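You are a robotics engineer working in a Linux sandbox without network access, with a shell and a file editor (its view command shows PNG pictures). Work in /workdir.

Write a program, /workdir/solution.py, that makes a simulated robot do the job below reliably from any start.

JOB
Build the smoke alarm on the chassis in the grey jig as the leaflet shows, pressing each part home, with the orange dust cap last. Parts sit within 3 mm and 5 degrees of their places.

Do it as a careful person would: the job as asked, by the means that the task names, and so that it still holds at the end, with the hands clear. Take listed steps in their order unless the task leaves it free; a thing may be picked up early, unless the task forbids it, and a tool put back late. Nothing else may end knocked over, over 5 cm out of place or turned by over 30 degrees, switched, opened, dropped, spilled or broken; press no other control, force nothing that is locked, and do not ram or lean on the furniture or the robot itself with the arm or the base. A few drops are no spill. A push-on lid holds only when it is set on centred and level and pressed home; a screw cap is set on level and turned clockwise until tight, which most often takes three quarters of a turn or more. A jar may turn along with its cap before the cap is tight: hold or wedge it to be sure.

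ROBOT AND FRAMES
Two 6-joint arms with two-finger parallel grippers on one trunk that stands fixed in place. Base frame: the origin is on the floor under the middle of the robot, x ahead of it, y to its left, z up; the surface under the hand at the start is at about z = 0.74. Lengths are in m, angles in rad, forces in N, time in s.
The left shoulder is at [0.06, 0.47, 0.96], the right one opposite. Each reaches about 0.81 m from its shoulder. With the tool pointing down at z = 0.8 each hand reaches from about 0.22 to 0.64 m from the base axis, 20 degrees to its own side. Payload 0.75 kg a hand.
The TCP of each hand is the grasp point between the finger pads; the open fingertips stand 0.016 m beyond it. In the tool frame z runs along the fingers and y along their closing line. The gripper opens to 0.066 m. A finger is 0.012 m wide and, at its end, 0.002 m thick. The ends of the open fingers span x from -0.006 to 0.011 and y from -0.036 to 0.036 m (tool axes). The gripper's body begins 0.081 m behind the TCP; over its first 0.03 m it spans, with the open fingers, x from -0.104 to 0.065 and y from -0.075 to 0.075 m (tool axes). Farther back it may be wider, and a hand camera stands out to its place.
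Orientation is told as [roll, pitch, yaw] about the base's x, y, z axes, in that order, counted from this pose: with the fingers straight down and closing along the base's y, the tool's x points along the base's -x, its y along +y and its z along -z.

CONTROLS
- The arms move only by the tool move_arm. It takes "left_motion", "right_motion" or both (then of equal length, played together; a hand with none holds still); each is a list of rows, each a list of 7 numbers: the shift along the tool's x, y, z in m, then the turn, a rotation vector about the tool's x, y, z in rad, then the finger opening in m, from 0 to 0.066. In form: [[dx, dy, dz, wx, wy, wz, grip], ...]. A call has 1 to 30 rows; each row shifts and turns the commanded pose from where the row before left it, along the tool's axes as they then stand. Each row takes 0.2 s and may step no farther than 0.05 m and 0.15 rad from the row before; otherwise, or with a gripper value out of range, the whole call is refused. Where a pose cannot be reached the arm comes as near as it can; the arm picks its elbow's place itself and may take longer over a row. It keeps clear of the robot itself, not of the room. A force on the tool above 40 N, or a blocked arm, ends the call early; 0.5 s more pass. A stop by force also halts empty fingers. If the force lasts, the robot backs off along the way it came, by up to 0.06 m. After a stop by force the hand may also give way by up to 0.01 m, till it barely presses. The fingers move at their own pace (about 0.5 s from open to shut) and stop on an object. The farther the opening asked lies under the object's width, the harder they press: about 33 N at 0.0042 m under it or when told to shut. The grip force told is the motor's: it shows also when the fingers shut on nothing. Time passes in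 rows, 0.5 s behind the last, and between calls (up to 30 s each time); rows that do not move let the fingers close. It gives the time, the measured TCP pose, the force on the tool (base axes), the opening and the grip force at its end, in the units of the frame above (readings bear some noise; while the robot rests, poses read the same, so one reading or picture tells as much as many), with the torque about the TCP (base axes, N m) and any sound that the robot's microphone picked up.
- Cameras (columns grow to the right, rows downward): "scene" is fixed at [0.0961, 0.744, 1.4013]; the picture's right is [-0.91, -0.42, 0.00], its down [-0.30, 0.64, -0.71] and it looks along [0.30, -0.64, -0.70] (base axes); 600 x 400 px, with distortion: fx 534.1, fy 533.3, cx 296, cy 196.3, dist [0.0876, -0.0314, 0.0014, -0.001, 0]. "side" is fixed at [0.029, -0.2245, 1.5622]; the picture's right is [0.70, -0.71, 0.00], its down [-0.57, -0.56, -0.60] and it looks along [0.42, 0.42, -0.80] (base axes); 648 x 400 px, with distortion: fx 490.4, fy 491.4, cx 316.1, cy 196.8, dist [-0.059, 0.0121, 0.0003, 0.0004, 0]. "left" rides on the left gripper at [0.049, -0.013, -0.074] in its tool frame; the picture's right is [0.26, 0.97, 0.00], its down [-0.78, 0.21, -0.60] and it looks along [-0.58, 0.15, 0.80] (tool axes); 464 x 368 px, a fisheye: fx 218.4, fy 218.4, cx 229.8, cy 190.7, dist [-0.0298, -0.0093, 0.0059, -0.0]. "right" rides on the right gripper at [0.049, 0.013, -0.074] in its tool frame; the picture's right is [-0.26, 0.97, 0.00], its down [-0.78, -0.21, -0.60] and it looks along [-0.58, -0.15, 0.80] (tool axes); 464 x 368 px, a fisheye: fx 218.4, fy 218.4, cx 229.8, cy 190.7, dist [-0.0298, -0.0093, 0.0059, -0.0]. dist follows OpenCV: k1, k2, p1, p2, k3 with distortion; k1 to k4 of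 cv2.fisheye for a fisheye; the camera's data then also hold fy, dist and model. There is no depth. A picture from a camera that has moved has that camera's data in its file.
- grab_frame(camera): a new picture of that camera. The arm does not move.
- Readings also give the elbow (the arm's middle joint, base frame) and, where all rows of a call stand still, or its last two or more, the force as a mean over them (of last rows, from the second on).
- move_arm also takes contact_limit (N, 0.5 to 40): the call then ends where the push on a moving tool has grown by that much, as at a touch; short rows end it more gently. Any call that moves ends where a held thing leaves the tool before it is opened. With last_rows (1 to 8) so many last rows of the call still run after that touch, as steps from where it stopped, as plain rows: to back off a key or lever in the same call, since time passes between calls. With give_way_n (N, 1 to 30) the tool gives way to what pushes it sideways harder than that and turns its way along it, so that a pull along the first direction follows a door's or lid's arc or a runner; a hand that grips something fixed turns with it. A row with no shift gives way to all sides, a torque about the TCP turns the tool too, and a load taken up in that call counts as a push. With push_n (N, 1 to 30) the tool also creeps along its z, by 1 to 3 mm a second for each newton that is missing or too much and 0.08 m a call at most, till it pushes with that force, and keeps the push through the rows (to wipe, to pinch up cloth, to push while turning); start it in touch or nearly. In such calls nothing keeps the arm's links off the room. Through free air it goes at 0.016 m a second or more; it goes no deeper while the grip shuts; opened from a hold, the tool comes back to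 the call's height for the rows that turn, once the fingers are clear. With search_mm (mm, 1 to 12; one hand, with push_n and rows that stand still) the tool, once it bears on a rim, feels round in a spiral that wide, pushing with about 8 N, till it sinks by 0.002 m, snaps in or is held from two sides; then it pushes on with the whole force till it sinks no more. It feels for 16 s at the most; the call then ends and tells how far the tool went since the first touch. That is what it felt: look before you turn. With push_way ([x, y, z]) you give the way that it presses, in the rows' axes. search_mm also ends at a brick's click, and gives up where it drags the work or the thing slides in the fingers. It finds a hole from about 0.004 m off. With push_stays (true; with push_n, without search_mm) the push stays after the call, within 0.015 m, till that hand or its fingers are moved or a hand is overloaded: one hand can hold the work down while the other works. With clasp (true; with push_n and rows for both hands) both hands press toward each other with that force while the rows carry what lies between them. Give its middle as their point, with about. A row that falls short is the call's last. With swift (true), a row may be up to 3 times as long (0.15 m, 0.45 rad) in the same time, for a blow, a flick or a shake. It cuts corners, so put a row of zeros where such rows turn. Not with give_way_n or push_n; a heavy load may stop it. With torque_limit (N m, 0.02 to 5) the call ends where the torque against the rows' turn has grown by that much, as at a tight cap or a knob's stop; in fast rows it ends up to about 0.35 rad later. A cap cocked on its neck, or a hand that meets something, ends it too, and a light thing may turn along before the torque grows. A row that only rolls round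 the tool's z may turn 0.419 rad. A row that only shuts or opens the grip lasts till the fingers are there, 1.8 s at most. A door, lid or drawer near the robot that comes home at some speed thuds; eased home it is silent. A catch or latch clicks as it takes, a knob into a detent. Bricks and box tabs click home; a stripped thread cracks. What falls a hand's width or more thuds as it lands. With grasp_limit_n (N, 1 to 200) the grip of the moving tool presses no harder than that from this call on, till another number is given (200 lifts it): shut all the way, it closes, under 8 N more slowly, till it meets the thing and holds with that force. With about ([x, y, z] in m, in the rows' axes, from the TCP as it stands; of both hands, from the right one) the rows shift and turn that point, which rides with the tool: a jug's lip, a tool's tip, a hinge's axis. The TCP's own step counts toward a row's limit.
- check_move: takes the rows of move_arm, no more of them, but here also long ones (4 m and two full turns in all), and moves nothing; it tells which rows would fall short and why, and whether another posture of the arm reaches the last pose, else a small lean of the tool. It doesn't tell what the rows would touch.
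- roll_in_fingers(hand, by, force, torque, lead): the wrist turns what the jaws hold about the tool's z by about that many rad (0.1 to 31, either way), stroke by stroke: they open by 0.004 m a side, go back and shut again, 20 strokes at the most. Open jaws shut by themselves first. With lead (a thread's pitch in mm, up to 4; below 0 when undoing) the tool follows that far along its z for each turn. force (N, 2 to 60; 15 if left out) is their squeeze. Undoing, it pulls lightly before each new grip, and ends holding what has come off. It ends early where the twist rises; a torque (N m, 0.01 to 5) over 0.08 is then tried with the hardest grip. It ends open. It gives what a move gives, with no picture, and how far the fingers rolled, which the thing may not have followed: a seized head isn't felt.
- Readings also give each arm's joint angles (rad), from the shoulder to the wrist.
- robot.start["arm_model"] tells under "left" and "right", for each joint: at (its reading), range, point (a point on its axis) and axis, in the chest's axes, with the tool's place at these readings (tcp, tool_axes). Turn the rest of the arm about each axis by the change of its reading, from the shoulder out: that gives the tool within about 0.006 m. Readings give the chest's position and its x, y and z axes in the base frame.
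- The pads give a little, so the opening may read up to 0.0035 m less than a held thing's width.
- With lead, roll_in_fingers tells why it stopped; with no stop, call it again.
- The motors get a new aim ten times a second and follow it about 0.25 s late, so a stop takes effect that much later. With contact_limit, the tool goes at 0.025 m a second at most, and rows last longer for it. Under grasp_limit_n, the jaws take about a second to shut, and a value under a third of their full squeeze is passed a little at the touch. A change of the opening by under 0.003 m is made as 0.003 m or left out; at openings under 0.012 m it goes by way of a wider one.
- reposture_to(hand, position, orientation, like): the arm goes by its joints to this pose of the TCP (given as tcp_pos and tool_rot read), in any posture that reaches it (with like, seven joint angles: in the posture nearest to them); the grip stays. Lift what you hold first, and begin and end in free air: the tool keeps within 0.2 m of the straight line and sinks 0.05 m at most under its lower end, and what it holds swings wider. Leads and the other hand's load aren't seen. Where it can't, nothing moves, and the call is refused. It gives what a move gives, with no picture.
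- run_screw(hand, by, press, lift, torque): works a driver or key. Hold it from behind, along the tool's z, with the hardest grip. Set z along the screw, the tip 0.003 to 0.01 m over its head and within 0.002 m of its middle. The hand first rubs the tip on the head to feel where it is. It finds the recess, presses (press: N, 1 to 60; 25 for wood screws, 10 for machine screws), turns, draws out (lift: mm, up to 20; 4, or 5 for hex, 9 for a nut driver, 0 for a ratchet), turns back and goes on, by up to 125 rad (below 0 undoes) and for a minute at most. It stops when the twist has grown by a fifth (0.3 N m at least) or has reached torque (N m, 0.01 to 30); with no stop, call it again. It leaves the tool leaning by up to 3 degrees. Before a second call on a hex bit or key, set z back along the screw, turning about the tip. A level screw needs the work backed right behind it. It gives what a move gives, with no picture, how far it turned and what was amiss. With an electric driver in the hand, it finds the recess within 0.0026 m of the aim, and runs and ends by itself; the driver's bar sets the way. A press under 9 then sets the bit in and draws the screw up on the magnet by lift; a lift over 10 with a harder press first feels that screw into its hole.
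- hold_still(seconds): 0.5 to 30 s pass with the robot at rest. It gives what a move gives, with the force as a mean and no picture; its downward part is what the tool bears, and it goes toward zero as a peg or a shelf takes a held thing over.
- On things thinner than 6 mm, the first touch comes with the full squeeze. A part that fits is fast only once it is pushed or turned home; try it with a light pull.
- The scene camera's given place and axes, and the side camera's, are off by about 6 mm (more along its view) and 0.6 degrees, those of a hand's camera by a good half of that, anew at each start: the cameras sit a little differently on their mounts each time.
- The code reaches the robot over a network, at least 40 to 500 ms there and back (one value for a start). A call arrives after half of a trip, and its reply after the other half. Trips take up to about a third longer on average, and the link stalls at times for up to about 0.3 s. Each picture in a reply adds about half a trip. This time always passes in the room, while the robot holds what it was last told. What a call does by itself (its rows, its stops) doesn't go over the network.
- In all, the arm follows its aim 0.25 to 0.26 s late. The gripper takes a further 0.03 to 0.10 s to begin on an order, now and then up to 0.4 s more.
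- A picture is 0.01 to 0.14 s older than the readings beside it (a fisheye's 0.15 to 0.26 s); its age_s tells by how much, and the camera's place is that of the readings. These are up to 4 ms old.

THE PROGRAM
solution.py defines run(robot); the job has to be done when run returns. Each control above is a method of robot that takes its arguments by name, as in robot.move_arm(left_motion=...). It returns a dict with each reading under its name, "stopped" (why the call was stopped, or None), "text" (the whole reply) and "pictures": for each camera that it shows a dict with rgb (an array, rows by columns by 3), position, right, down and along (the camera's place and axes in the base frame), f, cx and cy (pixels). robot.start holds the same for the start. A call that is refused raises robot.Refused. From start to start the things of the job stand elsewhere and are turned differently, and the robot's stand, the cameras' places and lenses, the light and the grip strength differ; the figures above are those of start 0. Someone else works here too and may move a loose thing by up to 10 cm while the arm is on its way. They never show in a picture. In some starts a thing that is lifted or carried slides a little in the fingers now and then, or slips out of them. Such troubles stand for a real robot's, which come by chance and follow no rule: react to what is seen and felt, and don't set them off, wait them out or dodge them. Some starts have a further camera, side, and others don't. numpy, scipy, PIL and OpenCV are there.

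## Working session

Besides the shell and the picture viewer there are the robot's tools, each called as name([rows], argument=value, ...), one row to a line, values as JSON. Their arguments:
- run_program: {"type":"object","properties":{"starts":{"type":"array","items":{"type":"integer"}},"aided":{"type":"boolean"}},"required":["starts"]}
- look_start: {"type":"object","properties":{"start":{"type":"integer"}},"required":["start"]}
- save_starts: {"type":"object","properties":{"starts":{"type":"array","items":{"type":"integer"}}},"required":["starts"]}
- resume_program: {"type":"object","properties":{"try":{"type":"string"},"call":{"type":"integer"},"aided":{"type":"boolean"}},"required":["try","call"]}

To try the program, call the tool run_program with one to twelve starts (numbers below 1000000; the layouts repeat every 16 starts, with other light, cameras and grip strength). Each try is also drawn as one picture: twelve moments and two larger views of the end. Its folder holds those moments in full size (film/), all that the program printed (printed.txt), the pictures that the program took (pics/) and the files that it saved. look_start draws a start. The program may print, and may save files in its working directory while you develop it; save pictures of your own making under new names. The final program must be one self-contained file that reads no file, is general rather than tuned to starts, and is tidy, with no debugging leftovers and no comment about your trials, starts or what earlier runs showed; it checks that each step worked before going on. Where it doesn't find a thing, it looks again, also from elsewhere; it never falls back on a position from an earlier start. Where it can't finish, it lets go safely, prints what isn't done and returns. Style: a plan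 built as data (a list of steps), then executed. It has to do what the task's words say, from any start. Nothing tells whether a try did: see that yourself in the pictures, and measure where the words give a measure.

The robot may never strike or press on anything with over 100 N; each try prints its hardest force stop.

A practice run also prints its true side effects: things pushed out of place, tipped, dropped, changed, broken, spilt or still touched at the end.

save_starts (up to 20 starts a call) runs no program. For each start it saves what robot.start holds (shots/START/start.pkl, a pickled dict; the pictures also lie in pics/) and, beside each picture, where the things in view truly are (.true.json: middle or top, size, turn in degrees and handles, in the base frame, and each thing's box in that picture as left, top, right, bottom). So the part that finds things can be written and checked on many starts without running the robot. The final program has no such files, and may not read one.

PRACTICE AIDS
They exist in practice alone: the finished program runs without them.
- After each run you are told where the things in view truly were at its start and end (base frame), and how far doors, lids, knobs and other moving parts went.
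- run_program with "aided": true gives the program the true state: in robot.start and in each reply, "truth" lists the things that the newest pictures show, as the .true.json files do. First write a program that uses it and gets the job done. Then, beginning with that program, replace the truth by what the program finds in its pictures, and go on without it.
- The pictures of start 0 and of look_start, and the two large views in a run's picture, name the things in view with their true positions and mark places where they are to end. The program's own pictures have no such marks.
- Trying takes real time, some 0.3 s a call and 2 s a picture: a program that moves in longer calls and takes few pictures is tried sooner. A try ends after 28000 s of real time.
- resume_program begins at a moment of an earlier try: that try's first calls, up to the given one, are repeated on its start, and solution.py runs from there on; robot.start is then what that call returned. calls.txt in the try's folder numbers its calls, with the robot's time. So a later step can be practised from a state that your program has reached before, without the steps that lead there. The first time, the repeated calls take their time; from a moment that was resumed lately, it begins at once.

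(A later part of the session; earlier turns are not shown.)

```bash
cd /workdir && cat src/j_fitter.py
```

```text
from i_scout import *  # dev

# ---------------------------------------------------------------- the plan


@dataclass
class Step:
    """One part to fit, with its lengths in mm and its forces in N.

    The seat is in the carrier's frame. The part meets its socket `travel` above the seat and is above
    all that it goes over from `clear` on. It is pushed in while it is held, with one force after another.
    If that does not bring it home, it is pressed at `top`, by fingertips `straddle` apart.
    """
    kind: Kind
    carrier: Kind
    seat: tuple
    travel: float
    clear: float
    pushes: tuple
    top: tuple = ()
    straddle: float = 0
    snaps: bool = True
    lying: bool = False

    def __post_init__(self):
        self.seat = frame(rx(-np.pi / 2 * self.lying), np.array(self.seat) * MM)
        self.travel, self.clear, self.straddle = self.travel * MM, self.clear * MM, self.straddle * MM
        self.top = np.array(self.top) * MM
        self.lean = (23 if self.pushes is FIRM else 45) * DEG


LIGHT, FIRM = (8,), (13, 20, 27)
PLAN = [
    Step(BOARD, CHASSIS, (0, 0, 20.5), travel=6, clear=9, pushes=(), top=(0, 0, 5.5)),
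    Step(SENSOR, BOARD, (0, -6.8, 1.6), travel=4, clear=4, pushes=FIRM, top=(0, 0, 16)),
    Step(EMITTER, BOARD, (0, 6.8, 1.6), travel=4, clear=14, pushes=FIRM, top=(0, 0, 16)),
    Step(CELL, BOARD, (-30.5, 0, 10.7), travel=9, clear=12, pushes=FIRM, top=(0, -8, 0), lying=True),
    Step(HORN, BOARD, (30.6, 0, 1.6), travel=4, clear=4, pushes=FIRM, top=(0, 0, 14)),
    Step(CHAMBER, BOARD, (0, 0, 1.6), travel=3, clear=17, pushes=FIRM, top=(0, 0, 25.7)),
    Step(SCREEN, CHAMBER, (0, 0, 2.2), travel=23, clear=24, pushes=LIGHT, top=(0, 0, 19), straddle=34.5, snaps=False),
    Step(PIPE, CHASSIS, (19.55, -33.85, 16.8), travel=12.4, clear=13, pushes=LIGHT, snaps=False),
    Step(PLUNGER, CHASSIS, (-19.55, -33.85, 16.8), travel=12.4, clear=13, pushes=LIGHT, snaps=False),
    Step(COVER, CHASSIS, (0, 0, 17.4), travel=6.5, clear=33, pushes=LIGHT, top=(0, 0, 49)),
    Step(CAP, COVER, (0, 0, 30), travel=19, clear=19, pushes=LIGHT, top=(0, 0, 20.8)),
]

# ---------------------------------------------------------------- taking parts and fitting them

SLIDE = spread([MM, 0.15 * MM, MM], [1, 4, 1])
AIMS = np.array([(0, 0), (0, 0), (1.2, 0), (-1.2, 0), (0, 1), (0, -1), (2.2, 0), (-2.2, 0)]) * MM


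class Fitter(Scout):
    def __init__(self, robot):
        super().__init__(robot, [step.kind for step in PLAN])
        self.shunned, self.presses, self.misses, self.pressed_fully = [], 0, 0, False

    def seat(self, step):
        return self.things[step.carrier].pose @ step.seat

    def offset(self, step):
        """The part's shift from its seat in the base's axes, and the angle between them."""
        pose, seat = self.things[step.kind].world_pose(), self.seat(step)
        angle = norm(logm(step.kind.alike(pose)[:, :3, :3] @ seat[:3, :3].T)).min()
        return pose[:3, 3] - seat[:3, 3], angle_between(pose[:3, 2], seat[:3, 2]) if step.kind.round else angle

    def height(self, step):
        return self.offset(step)[0][2]

    def sits(self, step, high, aside=2.8 * MM):
        """Whether the part is in its socket, at most that high over its seat."""
        shift, angle = self.offset(step)
        level = angle * min(step.kind.radius, 0.04) < high or step.kind.slender and angle < 20 * DEG
        return norm(shift[:2]) < aside and -max(step.travel, 6 * MM) < shift[2] < high and level

    def heard_snap(self):
        return any(hand.snapped for hand in self.hands)

    # Taking and setting down

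    def pick(self, part, transfer):
        hand, pinch = transfer.hand, transfer.pinch

        def aim(height=0.0):
            return raised(part.pose @ transfer.grasp, height)

        def watch():
            if not hand.look().observe(part, self.near(part.middle)):
                raise Setback(f"the {part.name} is not where it was")

        hand.grip = pinch.opening
        top = apply(part.pose, part.kind.points)[:, 2].max() - aim()[2, 3]
        self.travel(hand, aim(top + 0.025))
        watch()
        hand.go(aim(top + 0.008), stride=0.006, still=2)
        watch()
        self.shunned.append(aim())
        hand.lower(lambda: aim(0.005), 1.5 * MM, radius=0.015)
        hand.look().observe(part, self.near(part.middle))
        hand.lower(aim, 0.8 * MM, radius=0.015)
        hand.set_grip(0, grasp_limit_n=pinch.squeeze)
        trace("gripped", hand.gap / MM, "hand in part", (inv(part.pose) @ hand.pose())[:3, 3] / MM, (aim()[:3, 3] - hand.pose()[:3, 3]) / MM, "lean", lean_of(hand.pose()) / DEG)  # dev
        hand.pinch = pinch
        if not hand.grips():
            raise Setback(f"the fingers missed the {part.name}")
        hand.take(part)
        hand.look().observe(part, self.near(hand.pose()[:3, 3]))
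        hand.go(raised(hand.pose(), 0.03), stride=0.01)
        try:
            self.gauge(hand, hand.in_camera(SLIDE, MM))
        except Setback:
            hand.check_grip()
            self.gauge_again(hand)

    def gauge(self, hand, leeway):
        """Measures how the part lies in the fingers."""
        part, view = hand.held, hand.look()
        hand.check_grip()
        for slide in leeway, hand.in_camera(12 * SLIDE, 4 * MM):
            fit = view.match(part, self.near(hand.pose()[:3, 3]), slide)
            if fit.edges >= (0.45 if view.shift(part, fit) < 2 else 0.6) and fit.colour > 0.3:
                self.belief.widen(part, slide)
                view.accept(part, fit)
                trace("in hand", apply(hand.in_hand(), hand.pinch.point) / MM, hand.in_hand()[:3, 2], hand.gap / MM); trace_truth(self, part)  # dev
                return
        raise Setback(f"the {part.name} has turned in the fingers")

    def has_slid(self, hand, view):
        """Whether the picture suggests that the part has moved in the fingers."""
        part = hand.held
        hand.check_grip()
        fit = view.match(part, self.near(hand.pose()[:3, 3]), hand.in_camera(SLIDE, 2 * MM))
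        trace("SLID?", view.shift(part, fit), fit.edges)  # dev
        return view.shift(part, fit) > 2.5 or fit.edges < 0.4

    def gauge_again(self, hand):
        """Measures the part in the fingers over a plain patch of the table."""
        spots = self.free_spots(0.03)
        poses = frame(hand.pose()[:3, :3], spots + 0.045 * UP)
        sight = hand.pose()[:3, 3] - hand.camera()[:3, 3]
        poses[:, :2, 3] += sight[:2] / sight[2] * 0.053
        cost = posture_cost(hand, poses, self.relief(), OPEN) + 10 * norm(spots - hand.pose()[:3, 3])
        if np.isfinite(cost).any():
            self.travel(hand, poses[cost.argmin()])
        self.gauge(hand, hand.in_camera(2 * SLIDE, 3 * MM))

    def release(self, hand):
        """Opens as widely as there is room for, and lifts the fingers clear of the part."""
        part, relief, opening = hand.held, self.relief(), hand.pinch.opening
        while opening > hand.pinch.width + RELEASE and relief.clearance(hand.pose(), finger_cloud(opening), 3) < 0:
            opening -= 2 * MM
        hand.relax()
        hand.let_go(spread(MM, 2))
        hand.set_grip(opening)
        top = apply(part.pose, part.kind.points)[:, 2].max()
        hand.go(raised(hand.pose(), max(top - hand.pose()[2, 3], 0) + 0.02), stride=0.008, free=False)

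    def put_down(self, hand, stops):
        """Sets the held part down at the easiest of the stops or, if it can reach none, on any free patch."""
        kind, relief, opening = hand.held.kind, self.relief(), hand.pinch.width + RELEASE
        turns = [rz(yaw * DEG) @ R @ hand.in_hand()[:3, :3] for R in (hand.pose()[:3, :3], DOWN) for yaw in range(0, 360, 60)]
        anyhow = [frame(R, (*(spot - R @ kind.middle)[:2], TABLE - (kind.points @ R[2]).min()))
                  for spot in self.free_spots(kind.radius + 0.018) for R in turns]
        for poses in [pose for stop in stops for pose in kind.alike(stop)], anyhow:
            poses = hand.pose_for(np.reshape(poses, (-1, 4, 4)))
            gap = np.maximum(TABLE + MM - lowest(poses, finger_cloud(opening)), 0)
            poses[:, 2, 3] += gap
            cost = posture_cost(hand, poses, relief, opening) + (gap / (1.5 * MM)) ** 2
            if (cost < 50).any():
                pose, target = poses[cost.argmin()], poses[cost.argmin()] @ hand.in_hand()
                trace("put down", kind.name, pose[:3, 3] / MM, gap[cost.argmin()] / MM, cost.min())  # dev
                break
        else:
            raise Setback(f"there is no place for the {kind.name}")
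        self.travel(hand, raised(pose, 0.02))
        with contextlib.suppress(Setback):
            if self.has_slid(hand, hand.look()):
                self.gauge(hand, hand.in_camera(2 * SLIDE, 3 * MM))
        hand.go(raised(hand.pose_for(target), 0.007), stride=0.006, still=2)
        hand.lower(lambda: raised(hand.pose_for(target), -3 * MM), 3 * MM, 3 * MM, hand.in_hand()[:3, 3])
        self.release(hand)

    def free_spots(self, radius, without=None):
        """Places on the table near the chassis with nothing within the radius."""
        bare = cv2.erode(self.open_table.astype(np.uint8), disc(radius / PITCH / 2 + 2)) > 0
        spots = GRID[::6, ::6][bare[::6, ::6]]
        spots = spots[(np.abs(spots - (0.42, self.base.middle[1], TABLE)) < (0.16, 0.24, 1)).all(1)]
        spots = spots[spots[:, 0] > self.table_edge() + 0.045]
        return spots[self.relief(without).height(spots, int(radius / MM)) < TABLE + MM]

    def stops(self, part, downs):
        """Poses on free patches of the table where the part could be taken anew."""
        kind, spots = part.kind, self.free_spots(part.kind.radius + 0.018, part)
        chosen = list(spots[np.argsort(norm(spots - (0.33, 0, TABLE)))[:1]])
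        while 0 < len(chosen) < min(9, len(spots)):
            chosen.append(spots[norm(spots[:, None] - chosen).min(1).argmax()])
        return [kind.resting(np.array(down), yaw, spot) for spot in chosen for down in set(map(tuple, downs))
                for yaw in ([0] if kind.round and down[2] else np.arange(0, 360, 22.5) * DEG)]

    def fetch(self, step):
        """Picks the part up, and sets it down again at a stop if it cannot go in as it is held."""
        part = self.things[step.kind]
        down = part.nearest_rest()[0]
        stops = self.stops(part, [down, part.kind.rests[0], ON_BACK if down is ON_HEAD else STANDING])
        transfer = plan_transfer(self.hands, part, self.seat(step), step.lean, stops, self.relief(part), self.shunned)
        if transfer is None:
            raise Setback(f"no hand can take the {part.name}")
        self.pick(part, transfer)
        if transfer.stop is not None:
            self.put_down(transfer.hand, [transfer.stop])
            self.shunned.pop()

    # Fitting

    def insert(self, hand, step):
        """Lowers the held part into its socket and lets go; if it stays on the rim, lifts it for another try."""
        seats = step.kind.alike(self.seat(step))
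        cost = fitting_cost(hand, hand.pose_for(seats), self.relief(), hand.pinch, step.lean)
        trace("fitting cost", cost.min(), "lean", lean_of(hand.pose_for(seats[cost.argmin()])) / DEG)  # dev
        if not cost.min() < 100:
            raise Setback(f"the {step.kind.name} cannot go in as it is held")
        spin = inv(self.seat(step)) @ seats[cost.argmin()]
        sight = hand.pose_for(seats[cost.argmin()]) @ inv(hand.fingers.pose)
        aside = rz(np.arctan2(sight[1, 2], sight[0, 2])) @ np.r_[AIMS[self.misses % len(AIMS)], 0]

        def aim(height):
            return shifted(hand.pose_for(self.seat(step) @ spin), aside + height * UP)

        def watch():
            self.observe_alarm(view := hand.look(), self.base.middle)
            hand.check_grip()
            trace("OFFSET", self.offset(step)[0] / MM, self.offset(step)[1] / DEG, hand.snapped); trace_truth(self, hand.held)  # dev
            return view

        self.travel(hand, aim(step.clear + 0.024))
        if self.has_slid(hand, watch()):
            self.gauge_again(hand)
            self.travel(hand, aim(step.clear + 0.024))
            watch()
        hand.go(aim(step.clear + 0.01), stride=0.006, still=2)
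        watch()
        trace("DESCEND", aside / MM)  # dev
        foot, hand.snapped = hand.in_hand()[:3, 3], False
        hand.lower(lambda: aim(-4 * MM), 0.5 * MM, step.travel + 5 * MM, foot, 0 if step.kind.round else step.kind.radius, watch)
        hand.relax()
        watch()
        if self.height(step) < step.travel + 4 * MM and self.push_in(hand, step):
            self.presses, self.pressed_fully = 0, False
            return self.release(hand)
        self.misses += 1
        hand.go(raised(hand.pose(), step.clear + 0.015 - self.height(step)), stride=0.006, free=False)
        if self.misses % 2:
            self.gauge_again(hand)

    def push_in(self, hand, step):
        """Presses the held part, and feels round for the socket if it stands high; tells whether it may be let go."""
        highest = ((2 if step.pushes is FIRM else 3) + 0.4 * min(self.misses, 5)) * MM

        def is_in(leeway=0.0):
            return hand.snapped or self.height(step) < highest + leeway

        def push(move, *arguments):
            move(*arguments)
            self.observe_alarm(hand.look(), self.base.middle)
            hand.check_grip()
            trace("DEPTH", self.offset(step)[0] / MM, hand.snapped); trace_truth(self, hand.held)  # dev

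        for count, force in enumerate(step.pushes):
            if not hand.snapped and (count == 0 or is_in(MM)):
                push(hand.press, force, hand.in_hand()[:3, 3])
            if count == 0 and not is_in():
                push(hand.seek, 1.25 * force)
        return is_in()

    def press_home(self, step):
        """Presses on the part with the fingertips, harder and harder until it snaps or they slip."""
        part = self.things[step.kind]
        spin, lean = np.meshgrid(np.arange(0, 360, 15) * DEG, np.arange(-30, 31, 5) * DEG)
        poses = frame(rz(spin) @ ry(lean) @ DOWN, apply(part.pose, step.top) + 2 * MM * UP).reshape(-1, 4, 4)
        relief = self.relief(part)
        cost = np.array([posture_cost(hand, poses, relief, step.straddle) + 3 * (lean.ravel() / 0.3) ** 2
                         + 0.2 * norm(hand.solve(poses)[0] - hand.joints) for hand in self.hands])
        index, best = np.unravel_index(cost.argmin(), cost.shape)
        hand, R = self.hands[index], poses[best, :3, :3]
        corner = np.array([-4 * MM * np.clip(R[2, 0] / 0.1, -1, 1), 0, 0])

        def aim(height):
            top = step.kind.alike(part.pose) @ np.r_[step.top, 1]
            return frame(R, top[top[:, 2].argmax(), :3] + height * UP - R @ corner)

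        hand.grip = step.straddle
        self.presses += 1
        self.travel(hand, aim(0.022))
        self.observe_alarm(hand.look(), self.base.middle)
        hand.go(aim(0.008), stride=0.006, still=2)
        self.observe_alarm(hand.look(), self.base.middle)
        hand.lower(lambda: aim(-5 * MM), 0.8 * MM, 6 * MM, corner)
        touch = hand.pose()[:3, 3]
        trace("tip at", (touch - aim(0)[:3, 3]) / MM, "lean", lean_of(hand.pose()) / DEG)  # dev
        for force in (13, 20, 26, 32) if step.snaps else (10,):
            if not hand.snapped and norm((hand.pose()[:3, 3] - touch)[:2]) < 0.2 * step.kind.radius + MM:
                hand.press(force, corner)
                self.pressed_fully |= force > 30
                trace("tip at", (hand.pose()[:3, 3] - aim(0)[:3, 3]) / MM, hand.snapped)  # dev
        hand.relax()
        hand.go(raised(hand.pose(), 0.03), stride=0.01, free=False)

    def stands_deep(self, step):
        """Whether a slender part stands on the bottom of its socket rather than on the rim, by views from the side."""
        part, lines, votes = self.things[step.kind], [-UP], 0
        pose, middle = part.pose, apply(self.seat(step), step.kind.middle)
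        while abs(votes) < 2 and len(lines) < 4:
            view = self.look_at(middle, 0.05, unlike=lines)
            lines.append(view.sight(middle))
            self.observe_alarm(view, middle)
            proofs = []
            for height in 0, step.travel:
                part.tie(self.base, raised(self.seat(step), height), spread([0.4 * MM, 0.4 * MM, 0.8 * MM], 1.5))
                proofs.append(view.match(part, self.near(self.base.middle, 0.03)).proof)
            votes += 1 if proofs[0] > max(proofs[1], 0.3) else -1
            trace("DEEP?", proofs, np.arccos(-lines[-1][2]) / DEG); trace_truth(self, part)  # dev
        part.put(pose, spread(2 * MM, 4))
        return votes > 0

    def settle(self, step):
        """Notes the part as fitted; from now on it goes with its carrier."""
        part = self.things[step.kind]
        part.fitted = True
        part.tie(self.things[step.carrier], self.seat(step), spread([0.6 * MM, 0.6 * MM, 0.2 * MM], [0.2, 0.2, 1.5]))
        trace("DONE", step.kind.name, self.heard_snap()); trace_truth(self, part)  # dev

    def recover(self):
        """Gets the hands clear, and sets down what one of them still holds."""
        for hand in self.hands:
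            if hand in self.parked:
                continue
            hand.set_grip(hand.grip)
            if hand.held and not hand.grips():
                part = hand.held
                hand.let_go(spread(8 * MM, 20))
                part.pose = part.kind.resting(part.kind.rests[0], 0, part.middle, self.support(part.kind, part.middle))
            if not hand.held and hand.grip == 0 and hand.gap > 2 * MM:
                hand.set_grip(hand.gap + RELEASE)
            hand.go(raised(hand.pose(), max(TABLE + 0.07 - hand.pose()[2, 3], 0.01)), stride=0.01, free=False)
            if hand.held:
                self.put_down(hand, self.stops(hand.held, hand.held.kind.rests[:2]))

    def advance(self, step):
        """Makes the one move that the part's state calls for, and notes if that has brought it home."""
        part = self.things[step.kind]
        if part.holder:
            self.insert(part.holder, step)
        elif step.kind.slender and part.pose is not None and self.sits(step, 8 * MM, 5 * MM) and self.stands_deep(step):
            return self.settle(step)
        else:
            self.find(part)
            if (not step.snaps or self.pressed_fully and self.presses > 1) and self.sits(step, 2.8 * MM):
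                return self.settle(step)
            if not self.sits(step, 7 * MM) or not (self.heard_snap() or step.top.size and self.presses < 2):
                for hand in self.hands:
                    hand.snapped = False
                return self.fetch(step)
            if not self.heard_snap():
                self.press_home(step)
        if self.heard_snap() and not part.holder and self.sits(step, 7 * MM, 4 * MM):
            self.settle(step)

    def fit(self, step):
        self.shunned, self.presses, self.misses, self.pressed_fully = [], 0, 0, False
        for hand in self.hands:
            hand.snapped = False
        self.persist(lambda: self.advance(step), lambda: self.things[step.kind].fitted, 20)

    def persist(self, move, done, tries):
        """Repeats a move until it has done its work, recovering from each setback."""
        reason = "it took too many moves"
        for _ in range(tries):
            try:
                move()
            except (Setback, np.linalg.LinAlgError, cv2.error) as setback:
                reason = setback
                trace("SETBACK", setback, "" if isinstance(setback, Setback) else traceback.format_exc())  # dev
                with contextlib.suppress(Setback):
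                    self.recover()
            if done():
                return
        raise Setback(reason)

    def withdraw(self):
        """Leaves the hands empty and clear."""
        with contextlib.suppress(Setback):
            if any(hand.held for hand in self.hands):
                self.recover()
        for hand in self.hands:
            with contextlib.suppress(Setback):
                if hand.held:
                    self.release(hand)
                self.park(hand)


def run(robot):
    robot = Spy(robot)  # dev
    fitter = Fitter(robot)
    try:
        fitter.persist(fitter.survey, lambda: fitter.open_table is not None, 3)
        fitter.fit = dev_fit(fitter); PLAN[:] = dev_plan(fitter, PLAN)  # dev
        for step in PLAN:
            fitter.fit(step)
    except Setback as reason:
        print(f"Stopped, because {reason}. Not fitted:", ", ".join(p.name for p in fitter.parts if not p.fitted))
    fitter.withdraw()
    trace_end()  # dev
```

```bash
cd /workdir && cat src/e_hand.py src/h_bench.py src/i_scout.py
```

```text
from d_world import *  # dev

# ---------------------------------------------------------------- arms

TIPS = frame(p=(0.0025, 0, 0.016))
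OUTPOSTS = np.array([(0, 0, 0), (0, 0, -216)] + [(x, y, -112) for x in (-106, 62) for y in (-75, 75)]) * MM
KEEP_OUT = np.array([0.215, 0.208] + [0.17] * 4)
STIFFNESS = np.array([43.0, 265, 227, 10, 37, 10])
ARM_DOUBT = np.r_[[0.04] * 6, [0.002, 0.002, 0.002, 0.004, 0.004, 0.004], [0.006] * 3, [0.002] * 3, [0.004] * 3]
ZEROS, PLAY, BASE_SHIFT, LENS_SHIFT, LENS_TURN = slice(6), slice(6, 12), slice(12, 15), slice(15, 18), slice(18, 21)


class Setback(Exception):
    """Something did not go as planned; the step is taken up again."""


def lead(q, heading):
    """How far the command has to lie from the joints to outweigh gravity, and friction along the heading."""
    elbow = UPPER_ARM @ ry(q[1])[0]
    hand = 0.8 * FOREARM * np.sin(q[1] + q[2]) + 0.06
    sag = np.array([0, 0.005 + 0.0275 * (elbow + hand), 0.03 * hand, 0, 0, 0])
    return (np.array([4.0, 0, 0, 2.5, 2, 4]) * 1e-3 + 0.7 * sag) * heading - sag


class Hand:
    """One arm with its gripper and camera. Its frame lies between the fingertips.

    The errors are those of the joints' zeros, the joints' play, the base's place and the camera's mount.
    """

    def __init__(self, robot, belief, side):
        self.robot, self.belief, self.side = robot, belief, side
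        self.errors = np.zeros(len(ARM_DOUBT))
        belief.join(self, np.diag(ARM_DOUBT ** 2))
        self.grip, self.held, self.pinch, self.snapped = OPEN, None, None, False
        self.stopped = None
        self.read(robot.start)
        self.command = self.joints + lead(self.joints, 0)
        self.mount, self.looks = inv(forward(side, self.joints)) @ View(robot.start["pictures"][side]).stated, 1
        self.fingers = Thing(belief, Kind("fingers", finger_solids(OPEN)))
        self.fingers.put(inv(self.mount) @ TIPS, spread(3 * MM, 0.4), self)
        self.last_seen_at = self.joints

    def read(self, reply):
        R = Rotation.from_euler("xyz", reply[self.side + "_tool_rot"]).as_matrix() @ DOWN
        self.joints = inverse(self.side, frame(R, reply[self.side + "_tcp_pos"]))[0]
        self.gap = reply[self.side + "_finger_gap"]
        self.force, self.posture = np.array(reply[self.side + "_ft_force"]), list(reply[self.side + "_joint angles"])
        self.listen(reply)

    def listen(self, reply):
        self.snapped |= any(sound in str(reply.get("heard")) for sound in ("snap", "click"))

    def correct(self, change):
        self.errors = self.errors + change

    def lens_on_tool(self, errors):
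        return self.mount @ frame(expm(errors[LENS_TURN]), errors[LENS_SHIFT])

    def camera(self, joints=None, errors=None):
        joints = self.joints if joints is None else joints
        errors = self.errors if errors is None else errors
        tool = forward(self.side, joints + errors[ZEROS] + errors[PLAY])
        return shifted(tool @ self.lens_on_tool(errors), errors[BASE_SHIFT])

    def pose(self, joints=None):
        return self.camera(joints) @ self.fingers.pose

    def solve(self, T):
        """The joint readings at which the hand is at T, and the reach that this takes."""
        tool = shifted(T @ inv(self.lens_on_tool(self.errors) @ self.fingers.pose), -self.errors[BASE_SHIFT])
        joints, reach = inverse(self.side, tool, 0.599)
        return joints - self.errors[ZEROS] - self.errors[PLAY], reach

    def strain(self, T, spare=0.0):
        """A cost for the posture at T: infinite without that much reach to spare, and high near the limits."""
        q, reach = self.solve(T)
        q = np.moveaxis(q, -1, 0)
        from_trunk = (T[..., 0, :3] @ OUTPOSTS.T + T[..., 0, 3:] - KEEP_OUT).min(-1) - spare / 2
        allowed = ((reach < 0.596 - spare) & (reach > 0.24 + spare) & (q[1] < 1.21 - 3 * spare) & (from_trunk > 0)
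                   & (np.abs(q[3]) < 2.1 - 10 * spare) & (np.abs(q[4] - 1.15) < 1 - 6 * spare)
                   & (np.abs(q[5]) < 3 - 10 * spare))
        cost = (np.maximum(reach - 0.565, 0) / 0.018) ** 2 + (np.maximum(0.33 - reach, 0) / 0.06) ** 2
        cost += (np.maximum(q[1] - 1.1, 0) / 0.04) ** 2 + (np.maximum(0.5 - q[4], 0) / 0.25) ** 2
        cost += 0.05 * q[5] ** 2 + 0.2 * q[3] ** 2 + (np.maximum(0.015 - from_trunk, 0) / 0.006) ** 2
        return np.where(allowed, cost, np.inf)

    def look(self):
        self.listen(reply := self.robot.grab_frame(camera=self.side))
        picture = reply["pictures"][self.side]
        self.looks += 1
        mount, pivot = inv(forward(self.side, self.joints)) @ View(picture).stated, self.mount[:3, 3]
        self.mount = moved(self.mount, step_to(mount, self.mount, pivot) / self.looks, pivot)
        view = View(picture, self)
        kept = 0.85 * np.exp(-np.abs(view.joints - self.last_seen_at).sum() / 0.7)
        play = np.arange(self.slot.start, self.slot.stop)[PLAY]
        self.errors[PLAY] *= kept
        self.belief.covariance[play] *= kept
        self.belief.covariance[:, play] *= kept
        self.belief.covariance[play, play] += (1 - kept ** 2) * ARM_DOUBT[PLAY] ** 2
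        self.joints = self.last_seen_at = view.joints
        self.fingers.solids = view.fingers
        trace_view(view)  # dev
        return view

    def find_fingers(self, view):
        """Shifts the model of the fingers until it covers the dark part of the picture."""
        grey = view.rgb.max(-1)
        dark = np.where(grey < 0.45 * np.percentile(grey[view.lens.clear], 75), 1, -2) * view.lens.clear

        def overlap(pose):
            return dark[Canvas(view, (0, 0, *view.lens.size), 1).draw([(view.fingers, pose)]).face > 0].sum()

        pose = stated = inv(self.mount) @ TIPS
        for stride in np.array([5, 4, 3, 3, 2, 2, 1, 1]) * MM:
            for axis in pose[:3, :3].T:
                pose = max((shifted(pose, axis * stride * way) for way in (0, -1, 1)), key=overlap)
        self.fingers.put(pose, spread(2 * MM, 0.4), self)
        self.errors[LENS_SHIFT] = stated[:3, 3] - pose[:3, 3]

    def follow(self, path, still=1, free=True):
        """Plays a path of joint readings. In free air, what a joint is left short of is learnt."""
        commands, at, heading = [self.command], self.joints, np.zeros(6)
        for q in path:
            moving = np.abs(q - at) > 6e-4
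            heading, at = np.where(moving, np.sign(q - at), heading), np.where(moving, q, at)
            commands.append(np.where(moving, q + lead(q, heading), commands[-1]))
        before = self.joints
        ran = self.play(commands[1:] + commands[-1:] * still)
        ran = ran and not (free and norm(self.force) > 27)
        if free and ran:
            share = 1.0 if norm(at - before) > 0.15 else 0.6
            self.command = self.command + share * np.abs(heading) * (self.joints - at)
        trace_move(self, before, path, commands, heading, not ran, free)  # dev
        if free and not ran:
            raise Setback(self.stopped or "a hand did not get where it was sent")

    def play(self, commands, **options):
        """Sends joint commands as rows; tells whether they all ran."""
        rows = []
        for a, b in zip([self.command] + commands, commands):
            for pieces in itertools.count(1):
                poses = [forward(self.side, q) for q in np.linspace(a, b, pieces + 1)]
                steps = [inv(A) @ B for A, B in zip(poses, poses[1:])]
                steps = np.array([np.r_[step[:3, 3], logm(step[:3, :3])] for step in steps])
                if norm(steps[:, :3]).max() < 0.049 and norm(steps[:, 3:]).max() < 0.148:
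                    break
            rows += [[*map(float, step), self.grip] for step in steps]
        for first in range(0, len(rows), 30):
            try:
                reply = self.robot.move_arm(**{self.side + "_motion": rows[first:first + 30]}, **options)
            except self.robot.Refused as refusal:
                raise Setback(f"a move was refused: {refusal}") from refusal
            self.read(reply)
            trace_reply(reply)  # dev
            self.stopped = reply["stopped"]
            if reply["stopped"] or "out of reach" in reply["text"]:
                self.command = self.joints + (0 if reply["stopped"] else lead(self.joints, 0))
                return False
        self.command = commands[-1]
        return True

    def line(self, start, goal, stride):
        """Joint readings that take the tips along a straight line while the wrist turns evenly."""
        a, b = self.pose(start), goal
        end = self.solve(goal)[0]
        count = int(max(norm(b[:3, 3] - a[:3, 3]) / stride, norm(end - start) / 0.135)) + 1
        path = []
        for share in np.arange(1, count + 1) / count:
            q = start + share * (end - start)
            on_line = frame(self.pose(q)[:3, :3], a[:3, 3] + share * (b[:3, 3] - a[:3, 3]))
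            bent, reach = self.solve(on_line)
            path.append(bent if 0.25 < reach < 0.598 and np.abs(bent - q).max() < 0.4 else q)
        return path

    def go(self, *poses, stride=0.035, **options):
        path = [self.joints]
        for T in poses:
            path += self.line(path[-1], T, stride)
        if norm(self.pose(path[-2])[:3, 3] - poses[-1][:3, 3]) > 0.008 or norm(path[-1] - path[-2]) > 0.04:
            path[-1:] = [path[-2] + share * (path[-1] - path[-2]) for share in (0.65, 0.92, 1)]
        self.follow(path[1:], **options)

    def lag(self):
        return forward(self.side, self.command)[:3, 3] - forward(self.side, self.joints)[:3, 3]

    def lower(self, aim, tolerance, gate=0.0, point=(0, 0, 0), radius=0.0, watch=None):
        """Creeps down to the pose that aim gives, or until the hand is held up.

        The point has to be in line within the tolerance as it passes the gate, a height over the aim, and less
        so above and below it. The joints stick and jump, so the steps are small and the wrist alone steers.
        """
        start, height = self.lag(), np.inf
        for count in range(70):
            if watch and count % 2 and height > gate - 5 * MM:
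                watch()
            pivot, lag = apply(self.pose(), point), self.lag() - start
            error = step_to(aim(), self.pose(), pivot)
            height, off = -error[2], norm(error[[0, 1, 5]] * (1, 1, radius))
            allowed = tolerance * (1 + count / 40) + 0.15 * abs(height - gate)
            trace("    creep", count, (-error[:3] / MM).round(1), error[5] / DEG, "lag", (lag / MM).round(1), self.force)  # dev
            held_up = lag[2] < (-12 if height > gate + 3 * MM else -8) * MM or norm(lag[:2]) > 12 * MM
            if held_up or height < 0.5 * MM and off < allowed:
                break
            sink = min(np.clip(0.25 * abs(height - gate), MM, 3 * MM), height + 0.3 * MM) * (off < allowed)
            command = inverse(self.side, raised(forward(self.side, self.command), -sink))[0]
            if off > 0.6 * (allowed if height < gate else tolerance):
                wrist = jacobian(self.pose, self.joints, pivot)[[0, 1, 5], 3:]
                command[3:] += 0.5 * np.linalg.solve(wrist.T @ wrist + 1e-3 * np.eye(3), wrist.T @ error[[0, 1, 5]])
            if not self.play([command] * 2):
                raise Setback(self.stopped or "a pose was out of reach")

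    def press(self, force, point=(0, 0, 0)):
        """Pushes down at a point of the hand's frame by commanding the soft joints past it, and eases off."""
        strain = -force * jacobian(self.pose, self.joints, apply(self.pose(), point))[2] / STIFFNESS
        end = self.joints + lead(self.joints, np.tanh(strain / 0.01)) + strain
        self.play(list(np.linspace(self.command, end, 9)[1:]) + [end] * 2)
        trace("press", force, self.force)  # dev
        self.relax()

    def seek(self, force):
        """Feels round in a spiral for the socket on whose rim the held part stands, and pushes it in.

        The spiral leaves the command at an unknown place, so the arm is then told anew to be where it is.
        """
        way = -forward(self.side, self.joints)[2, :3]
        self.play([self.command] * 3, push_n=force, search_mm=4, push_way=way.tolist())
        trace("seek", force, self.force, self.snapped)  # dev
        self.command = self.joints + lead(self.joints, 0)
        tool = forward(self.side, self.command)
        turn = Rotation.from_matrix(tool[:3, :3] @ DOWN.T).as_euler("xyz")
        with contextlib.suppress(self.robot.Refused):
            self.read(self.robot.reposture_to(hand=self.side, position=tool[:3, 3].tolist(), orientation=turn.tolist(),
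                                              like=self.posture))
            trace("reposture", self.lag() / MM, self.force)  # dev

    def relax(self):
        self.play(list(np.linspace(self.command, self.joints + lead(self.joints, 0), 4)[1:]))

    def set_grip(self, opening, **options):
        self.grip = float(np.clip(opening, 0, OPEN))
        self.play([self.command] * 2, **options)

    def grips(self):
        return max(self.pinch.width - self.pinch.give, 1.2 * MM) < self.gap < self.pinch.width + 2.5 * MM

    def check_grip(self):
        if not self.grips():
            raise Setback(f"the {self.held.name} has left the fingers")

    def in_camera(self, covariance, drop=0.0):
        """A covariance in the hand's axes, and a further deviation up or down, in the camera's axes."""
        axes, up = np.kron(np.eye(2), self.fingers.pose[:3, :3]), np.r_[self.camera()[2, :3], 0, 0, 0]
        return axes @ covariance @ axes.T + np.outer(up, up) * drop ** 2

    def take(self, part):
        """Notes the part as held: the pads have squared it and pushed it to their middle."""
        pose, closing = inv(self.pose()) @ part.pose, np.eye(3)[1]
        across = pose[:3, self.pinch.axis]
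        if self.pinch.round:
            across = closing - pose[:3, 2] * pose[1, 2]
        pinched = apply(pose, self.pinch.point)
        pose = moved(pose, np.r_[0, -pinched[1], 0, logm(swing(across * np.sign(across[1]), closing))], pinched)
        part.put(self.fingers.pose @ pose, self.in_camera(spread([MM, 0.4 * MM, MM], [1.5, 3, 1.5])), self)
        self.held = part

    def let_go(self, covariance):
        part, self.held = self.held, None
        part.put(part.world_pose(), covariance)

    def in_hand(self):
        return inv(self.fingers.pose) @ self.held.pose

    def pose_for(self, target):
        """Where the hand has to be for what it holds to be at the target."""
        return target @ inv(self.in_hand())
from g_survey import *  # dev

# ---------------------------------------------------------------- the bench, and moving over it


class Bench:
    """What stands where, and the ways of the hands between it all."""

    def __init__(self, robot, kinds):
        self.belief = Belief()
        self.hands = [Hand(robot, self.belief, side) for side in SIDE]
        self.things = {kind: Thing(self.belief, kind) for kind in (CHASSIS, HOLDER, REST, *kinds)}
< truncated lines 289-298 >
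...f thing.pose is not None and not thing.holder]

    def near(self, point, distance=0.06):
        """The things that may show beside the point in a picture."""
        return ([thing for thing in self.standing() if norm(thing.middle - point) < distance + thing.kind.radius]
                + [hand.held for hand in self.hands if hand.held])

    def relief(self, without=None):
        return Relief(self.ground, [thing for thing in self.standing() if thing is not without])

    def explain(self, things, margin=0.014):
        """Strikes the things and their shadows off the map of what is unknown."""
        self.explained = self.explained | footprints(things, margin)
        self.ground = unknown_heights(self.explained)

    def clear_along(self, hand, path, relief, margin):
        poses = np.array([hand.pose(q) for q in path])
        cloud = finger_cloud(hand.gap)
        if hand.held:
            cloud = np.vstack([cloud, apply(hand.in_hand(), hand.held.kind.points)])
        return min(relief.clearance(poses, cloud, margin).min(), relief.clearance(poses, BODY_CLOUD, 20).min())

    def travel(self, hand, goal):
        """Goes up as far as the way needs, across, and down to the goal."""
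        for other in self.hands:
            if other is not hand:
                self.park(other)
        self.parked.discard(hand)
        relief, start = self.relief(), hand.pose()
        for height in np.arange(min(start[2, 3], goal[2, 3]), TABLE + 0.25, 0.01):
            first, second = (raised(T, max(height - T[2, 3], 0)) for T in (start, goal))
            begin = hand.solve(first)[0]
            if self.clear_along(hand, [begin] + hand.line(begin, second, 0.012), relief, 15) > 0.016:
                break
        way = [first] * int(first[2, 3] > start[2, 3] + MM) + [second] * int(second[2, 3] > goal[2, 3] + MM)
        hand.go(*way, goal, still=2)

    def park(self, hand):
        if hand not in self.parked:
            start = hand.pose()
            rest = frame(rz(SIDE[hand.side] * 0.3) @ DOWN, (0.33, -SIDE[hand.side] * 0.40, 0.96))
            hand.go(raised(start, max(TABLE + 0.11 - start[2, 3], 0.002)), rest, still=0)
            self.parked.add(hand)

    def viewpoint(self, hands, point, distance, unlike=()):
        """The best hand and pose to see the point from, along none of the given lines of sight."""
        spin, lean = np.meshgrid(np.arange(0, 360, 15) * DEG, np.arange(-45, 46, 7.5) * DEG)
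        R = (rz(spin) @ ry(lean) @ DOWN).reshape(-1, 3, 3)
        poses = frame(R, point - R @ [0.004 + 0.25 * distance, 0, distance])
        relief, options = self.relief(), []
        room = np.minimum(relief.clearance(poses, finger_cloud(OPEN), 15), relief.clearance(poses, BODY_CLOUD, 25))
        for hand in hands:
            sight = point - (poses @ inv(hand.fingers.pose))[:, :3, 3]
            sight /= norm(sight)[:, None]
            cost = hand.strain(poses) + (np.arccos(-sight[:, 2]) / (35 * DEG)) ** 2 + 0.5 * (lean.ravel() / 0.5) ** 2
            cost += 0.4 * norm(hand.solve(poses)[0] - hand.joints) + (hand in self.parked)
            cost[room < 0.014] = np.inf
            for line in unlike:
                cost += 6 * np.maximum(1 - np.arccos(np.clip(sight @ line, -1, 1)) / (40 * DEG), 0)
            options.append((cost.min(), hand, poses[cost.argmin()]))
        cost, hand, pose = min(options, key=lambda option: option[0])
        if np.isfinite(cost):
            return hand, pose
        if distance > 0.3:
            raise Setback("there is no room to look")
        return self.viewpoint(hands, point, distance + 0.025, unlike)

    def look_at(self, point, distance, hands=None, unlike=()):
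        hand, pose = self.viewpoint(hands or self.hands, point, distance, unlike)
        hand.grip = OPEN
        self.travel(hand, pose)
        return hand.look()
from h_bench import *  # dev

# ---------------------------------------------------------------- finding things

SWEEP = [(0.32, 0.36), (0.56, 0.36), (0.56, 0.12), (0.32, 0.12), (0.32, -0.34), (0.56, -0.34), (0.56, -0.11), (0.32, -0.11)]


class Scout(Bench):
    def sweep(self, points, distance):
        """Pictures from above the points, each taken by the hand of its side."""
        views = []
        for x, y in points:
            with contextlib.suppress(Setback):
                views.append(self.look_at(np.array([x, y, TABLE]), distance, [self.hands[int(y < 0)]]))
        if not views:
            raise Setback("the hands could not look about")
        return views

    def survey(self):
        """Measures the fingers and the arms' errors, and finds everything on the table."""
        for hand in self.hands:
            self.park(hand)
            hand.find_fingers(hand.look())
            for opening in (0.04, 0.02, OPEN):
                hand.set_grip(opening)
                hand.look().observe(hand.fingers, least=0.3)
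        views = self.sweep(SWEEP, 0.2)
        chart = Chart(views)
        self.ground = unknown_heights(chart.bare)
        self.explained = chart.bare
        if not any(self.find_chassis(place) for _, place in chart.candidates(CHASSIS, self.ground[::2, ::2] < TABLE + 0.1, 3)):
            raise Setback("the chassis was not found")
        for hand in sorted(self.hands, key=lambda hand: hand in self.parked):
            self.calibrate(hand)
        trace_survey(self, views)  # dev
        self.take_stock(Chart(views))

    def find_chassis(self, place):
        self.base.pose = None
        view = self.look_at(place, 0.16)
        fit = view.recognise(self.base, place, [], 0.05)
        if fit.score > 0.55:
            view.adopt(self.base, fit)
            self.base.rest_on([TABLE], np.inf)
            self.explain([self.base])
        return fit.score > 0.55

    def calibrate(self, hand):
        """Views of the chassis from several sides tell how far the arm is from its readings."""
        lines, good = [], 0
        for distance in (0.15, 0.11, 0.08, 0.11, 0.13, 0.09):
            view = self.look_at(self.base.middle, distance, [hand], lines)
            lines.append(view.sight(self.base.middle))
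            good += view.observe(self.base, least=0.55)
            if good == 4:
                return
        raise Setback(f"the {hand.side} hand's camera did not make out the chassis")

    def table_edge(self):
        ahead = np.abs(GRID[0, :, 1] - self.base.middle[1]) < 0.3
        return np.median(GRID[(self.open_table & (GRID[..., 0] > 0.17)).argmax(0)[ahead], 0, 0])

    def odds(self):
        """Where a part may lie: on the table about the chassis, and not on what stands tall."""
        far = np.maximum(norm(GRID - self.base.middle) - 0.35, 0)
        on_table = GRID[..., 0] > self.table_edge() + 0.008
        return np.exp(-(far / 0.15) ** 2) * (self.ground[::2, ::2] < TABLE + 0.065) * on_table

    def support(self, kind, place):
        """The height of what a part of that kind would lie on."""
        under = [thing for thing in self.standing() if thing.fitted or thing not in self.parts]
        offsets = np.random.default_rng(0).normal(0, 0.45 * kind.radius, (200, 2))
        return np.percentile(Relief(bare_table(), under).height(place[:2] + offsets, 0), 60)

    def take_stock(self, chart):
        """Gives each thing the place on the chart that fits it best, the large ones first."""
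        self.open_table = self.explained = chart.bare
        self.explain([self.base])
        odds = self.odds()
        for fixture in self.fixtures:
            score, pose = chart.fixture(fixture.kind, odds * ~footprints(self.standing(), 0))
            trace("fixture", fixture.name, score, pose[:2, 3] / MM, np.arctan2(pose[1, 0], pose[0, 0]) / DEG)  # dev
            if score > (0.35 if fixture.kind is HOLDER else 0.48):
                fixture.put(pose, spread(2 * MM, 1))
        for least in (0.22, 0.06):
            unplaced = sorted((part for part in self.parts if part.pose is None), key=lambda part: -part.kind.radius)
            for _, group in itertools.groupby(unplaced, lambda part: part.kind.small or part):
                self.place(list(group), chart, odds, least)
        self.explain(self.standing())

    def beside(self, place):
        """The things near a place, but for a part that is only supposed to lie there."""
        return [thing for thing in self.near(place)
                if thing.identified or thing not in self.parts or norm(thing.middle - place) > 0.012]

    def sightings(self, part, chart, odds, count, least):
        """The likely places of a part on the chart, each with a score, the view that shows it and the fit."""
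        for score, place in chart.candidates(part.kind, odds, count):
            for view in chart.views_of(place)[:2]:
                fit = view.recognise(part, place, self.beside(place), 0.012, self.support(part.kind, place))
                if score * fit.proof > least:
                    yield score * fit.proof, place, view, fit

    def place(self, parts, chart, odds, least):
        """Shares out the likely places among parts of one size so that they match best together."""
        odds = odds * ~footprints([thing for thing in self.standing() if thing not in self.fixtures], 0.004)
        choices = [[(0, None, None, None), *self.sightings(part, chart, odds, 6 if part.kind.slender else 3, least)]
                   for part in parts]

        def worth(choice):
            pairs = itertools.combinations([place for score, place, _, _ in choice if score], 2)
            return all(norm(a - b) > 0.016 for a, b in pairs) * sum(sighting[0] for sighting in choice)

        for part, (score, _, view, fit) in zip(parts, max(itertools.product(*choices), key=worth)):
            if score:
                view.adopt(part, fit)
                part.rest_on([self.support(part.kind, part.middle)], np.inf)
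                trace("stock", part.name, score, part.middle / MM)  # dev

    def examine(self, part, place):
        """Takes the part's pose about a place, from two sides; tells whether it is there."""
        kind, distance = part.kind, 0.035 + 0.8 * part.kind.radius
        view = self.look_at(place, distance + 0.015)
        others = self.beside(place)
        self.observe_alarm(view, place)
        support = self.support(kind, place)
        fit = view.recognise(part, place, others, 0.025, support)
        if part.identified and part.pose is not None:
            followed = view.match(part, others)
            fit = followed if followed.proof > fit.proof - 0.05 else fit
        if fit.proof < 0.25 or fit.outline < 0.5:
            return False
        place = apply(view.camera @ fit.pose, kind.middle)
        for rival in self.parts:
            if not (part.identified or rival.identified or rival is part) and abs(np.log(rival.kind.radius / kind.radius)) < 0.16:
                rival_fit = view.recognise(rival, place, others, 0.003, support)
                if rival_fit.proof > max(fit.proof + 0.02, 0.48 if kind.small else 0.62) and rival_fit.outline > 0.6:
                    part.pose = None if rival.pose is None else kind.resting(kind.rests[0], 0, rival.middle)
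                    view.adopt(rival, rival_fit)
                    trace("RIVAL", part.name, fit.proof, rival.name, rival_fit.proof)  # dev
                    return False
        view.adopt(part, fit)
        second = self.look_at(part.middle, distance, [view.hand], [view.sight(part.middle)])
        self.observe_alarm(second, part.middle)
        if not second.observe(part, others) or self.floats(part):
            return False
        if kind.ends_alike:
            self.tell_ends(part, [view, second], others)
        holder = self.things[HOLDER]
        beside = holder.pose is None or Relief(bare_table(), [holder]).height(part.middle, 12) > TABLE
        if kind.slender:
            part.rest_on([], 25)
        if support < TABLE + 0.016:
            part.rest_on([TABLE, TABLE + 6 * MM][:1 + beside])
        part.identified = True
        self.explain([part], 0.024)
        self.open_table = self.open_table | footprints([part], 0.014)
        trace_truth(self, part)  # dev
        return True

    def floats(self, part):
        under = Relief(bare_table(), [thing for thing in self.standing() if thing is not part]).height(part.middle, 12)
        return apply(part.pose, part.kind.points)[:, 2].min() > under + 0.018

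    def tell_ends(self, part, views, others):
        """Makes sure which end of a part is which, with more views if it lies so that they look alike."""
        lying, votes = abs(part.pose[2, 2]) < 0.5, np.zeros(2)
        for count in range(4):
            if count == len(views):
                if votes[1] > 6 or not lying:
                    break
                views.append(self.look_at(part.middle, 0.04, unlike=[view.sight(part.middle) for view in views]))
            fit = views[count].match(part, others)
            if fit.score > 0.4:
                votes += views[count].matcher(part, fit.pose, others, 12).compare(fit.pose, part.kind.upended(fit.pose))
        trace("ENDS", part.name, lying, votes, len(views))  # dev
        if votes[0] < (0 if lying else -0.25 * votes[1] - 1):
            part.put(part.kind.upended(part.pose), spread(2 * MM, 3))

    def observe_alarm(self, view, place):
        """Refines the poses of the chassis and of the large parts on it, if the picture is of that place."""
        if norm(place - self.base.middle) < 0.07:
            covered = self.things[COVER].fitted
            for thing in (self.base, self.things[COVER if covered else BOARD]):
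                if thing is self.base or thing.fitted:
                    view.observe(thing, self.near(self.base.middle, 0.03), least=0.4)

    def find(self, part):
        """Looks for the part where it was, then round that place, then all over the table."""
        last = self.base.middle if part.pose is None else part.middle
        if any(part.pose is not None and self.examine(part, part.middle) for _ in range(2)):
            return
        part.pose = None
        around = last[:2] + 0.06 * np.array([(-1, 0), (0.5, 0.87), (0.5, -0.87)])
        for points, distance, reach in (around, 0.16, 0.11), (SWEEP, 0.2, 1), (np.add(SWEEP, (0.04, -0.06)), 0.15, 1):
            chart = Chart(self.sweep(points, distance))
            others = [thing for thing in self.standing() if thing not in self.fixtures]
            odds = self.odds() * (1 - 0.4 * footprints(others, 0.004))
            odds *= np.exp(-(np.maximum(norm(GRID - last) - reach, 0) / 0.05) ** 2)
            ranked = sorted(self.sightings(part, chart, odds, 6, 0.08), key=lambda sighting: -sighting[0])
            trace("search", part.name, [(s[0], s[1] / MM) for s in ranked])  # dev
            for place in list(dict.fromkeys(tuple(place) for _, place, _, _ in ranked))[:3]:
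                if self.examine(part, np.array(place)):
                    return
                part.pose = None
        raise Setback(f"the {part.name} was not found")
```

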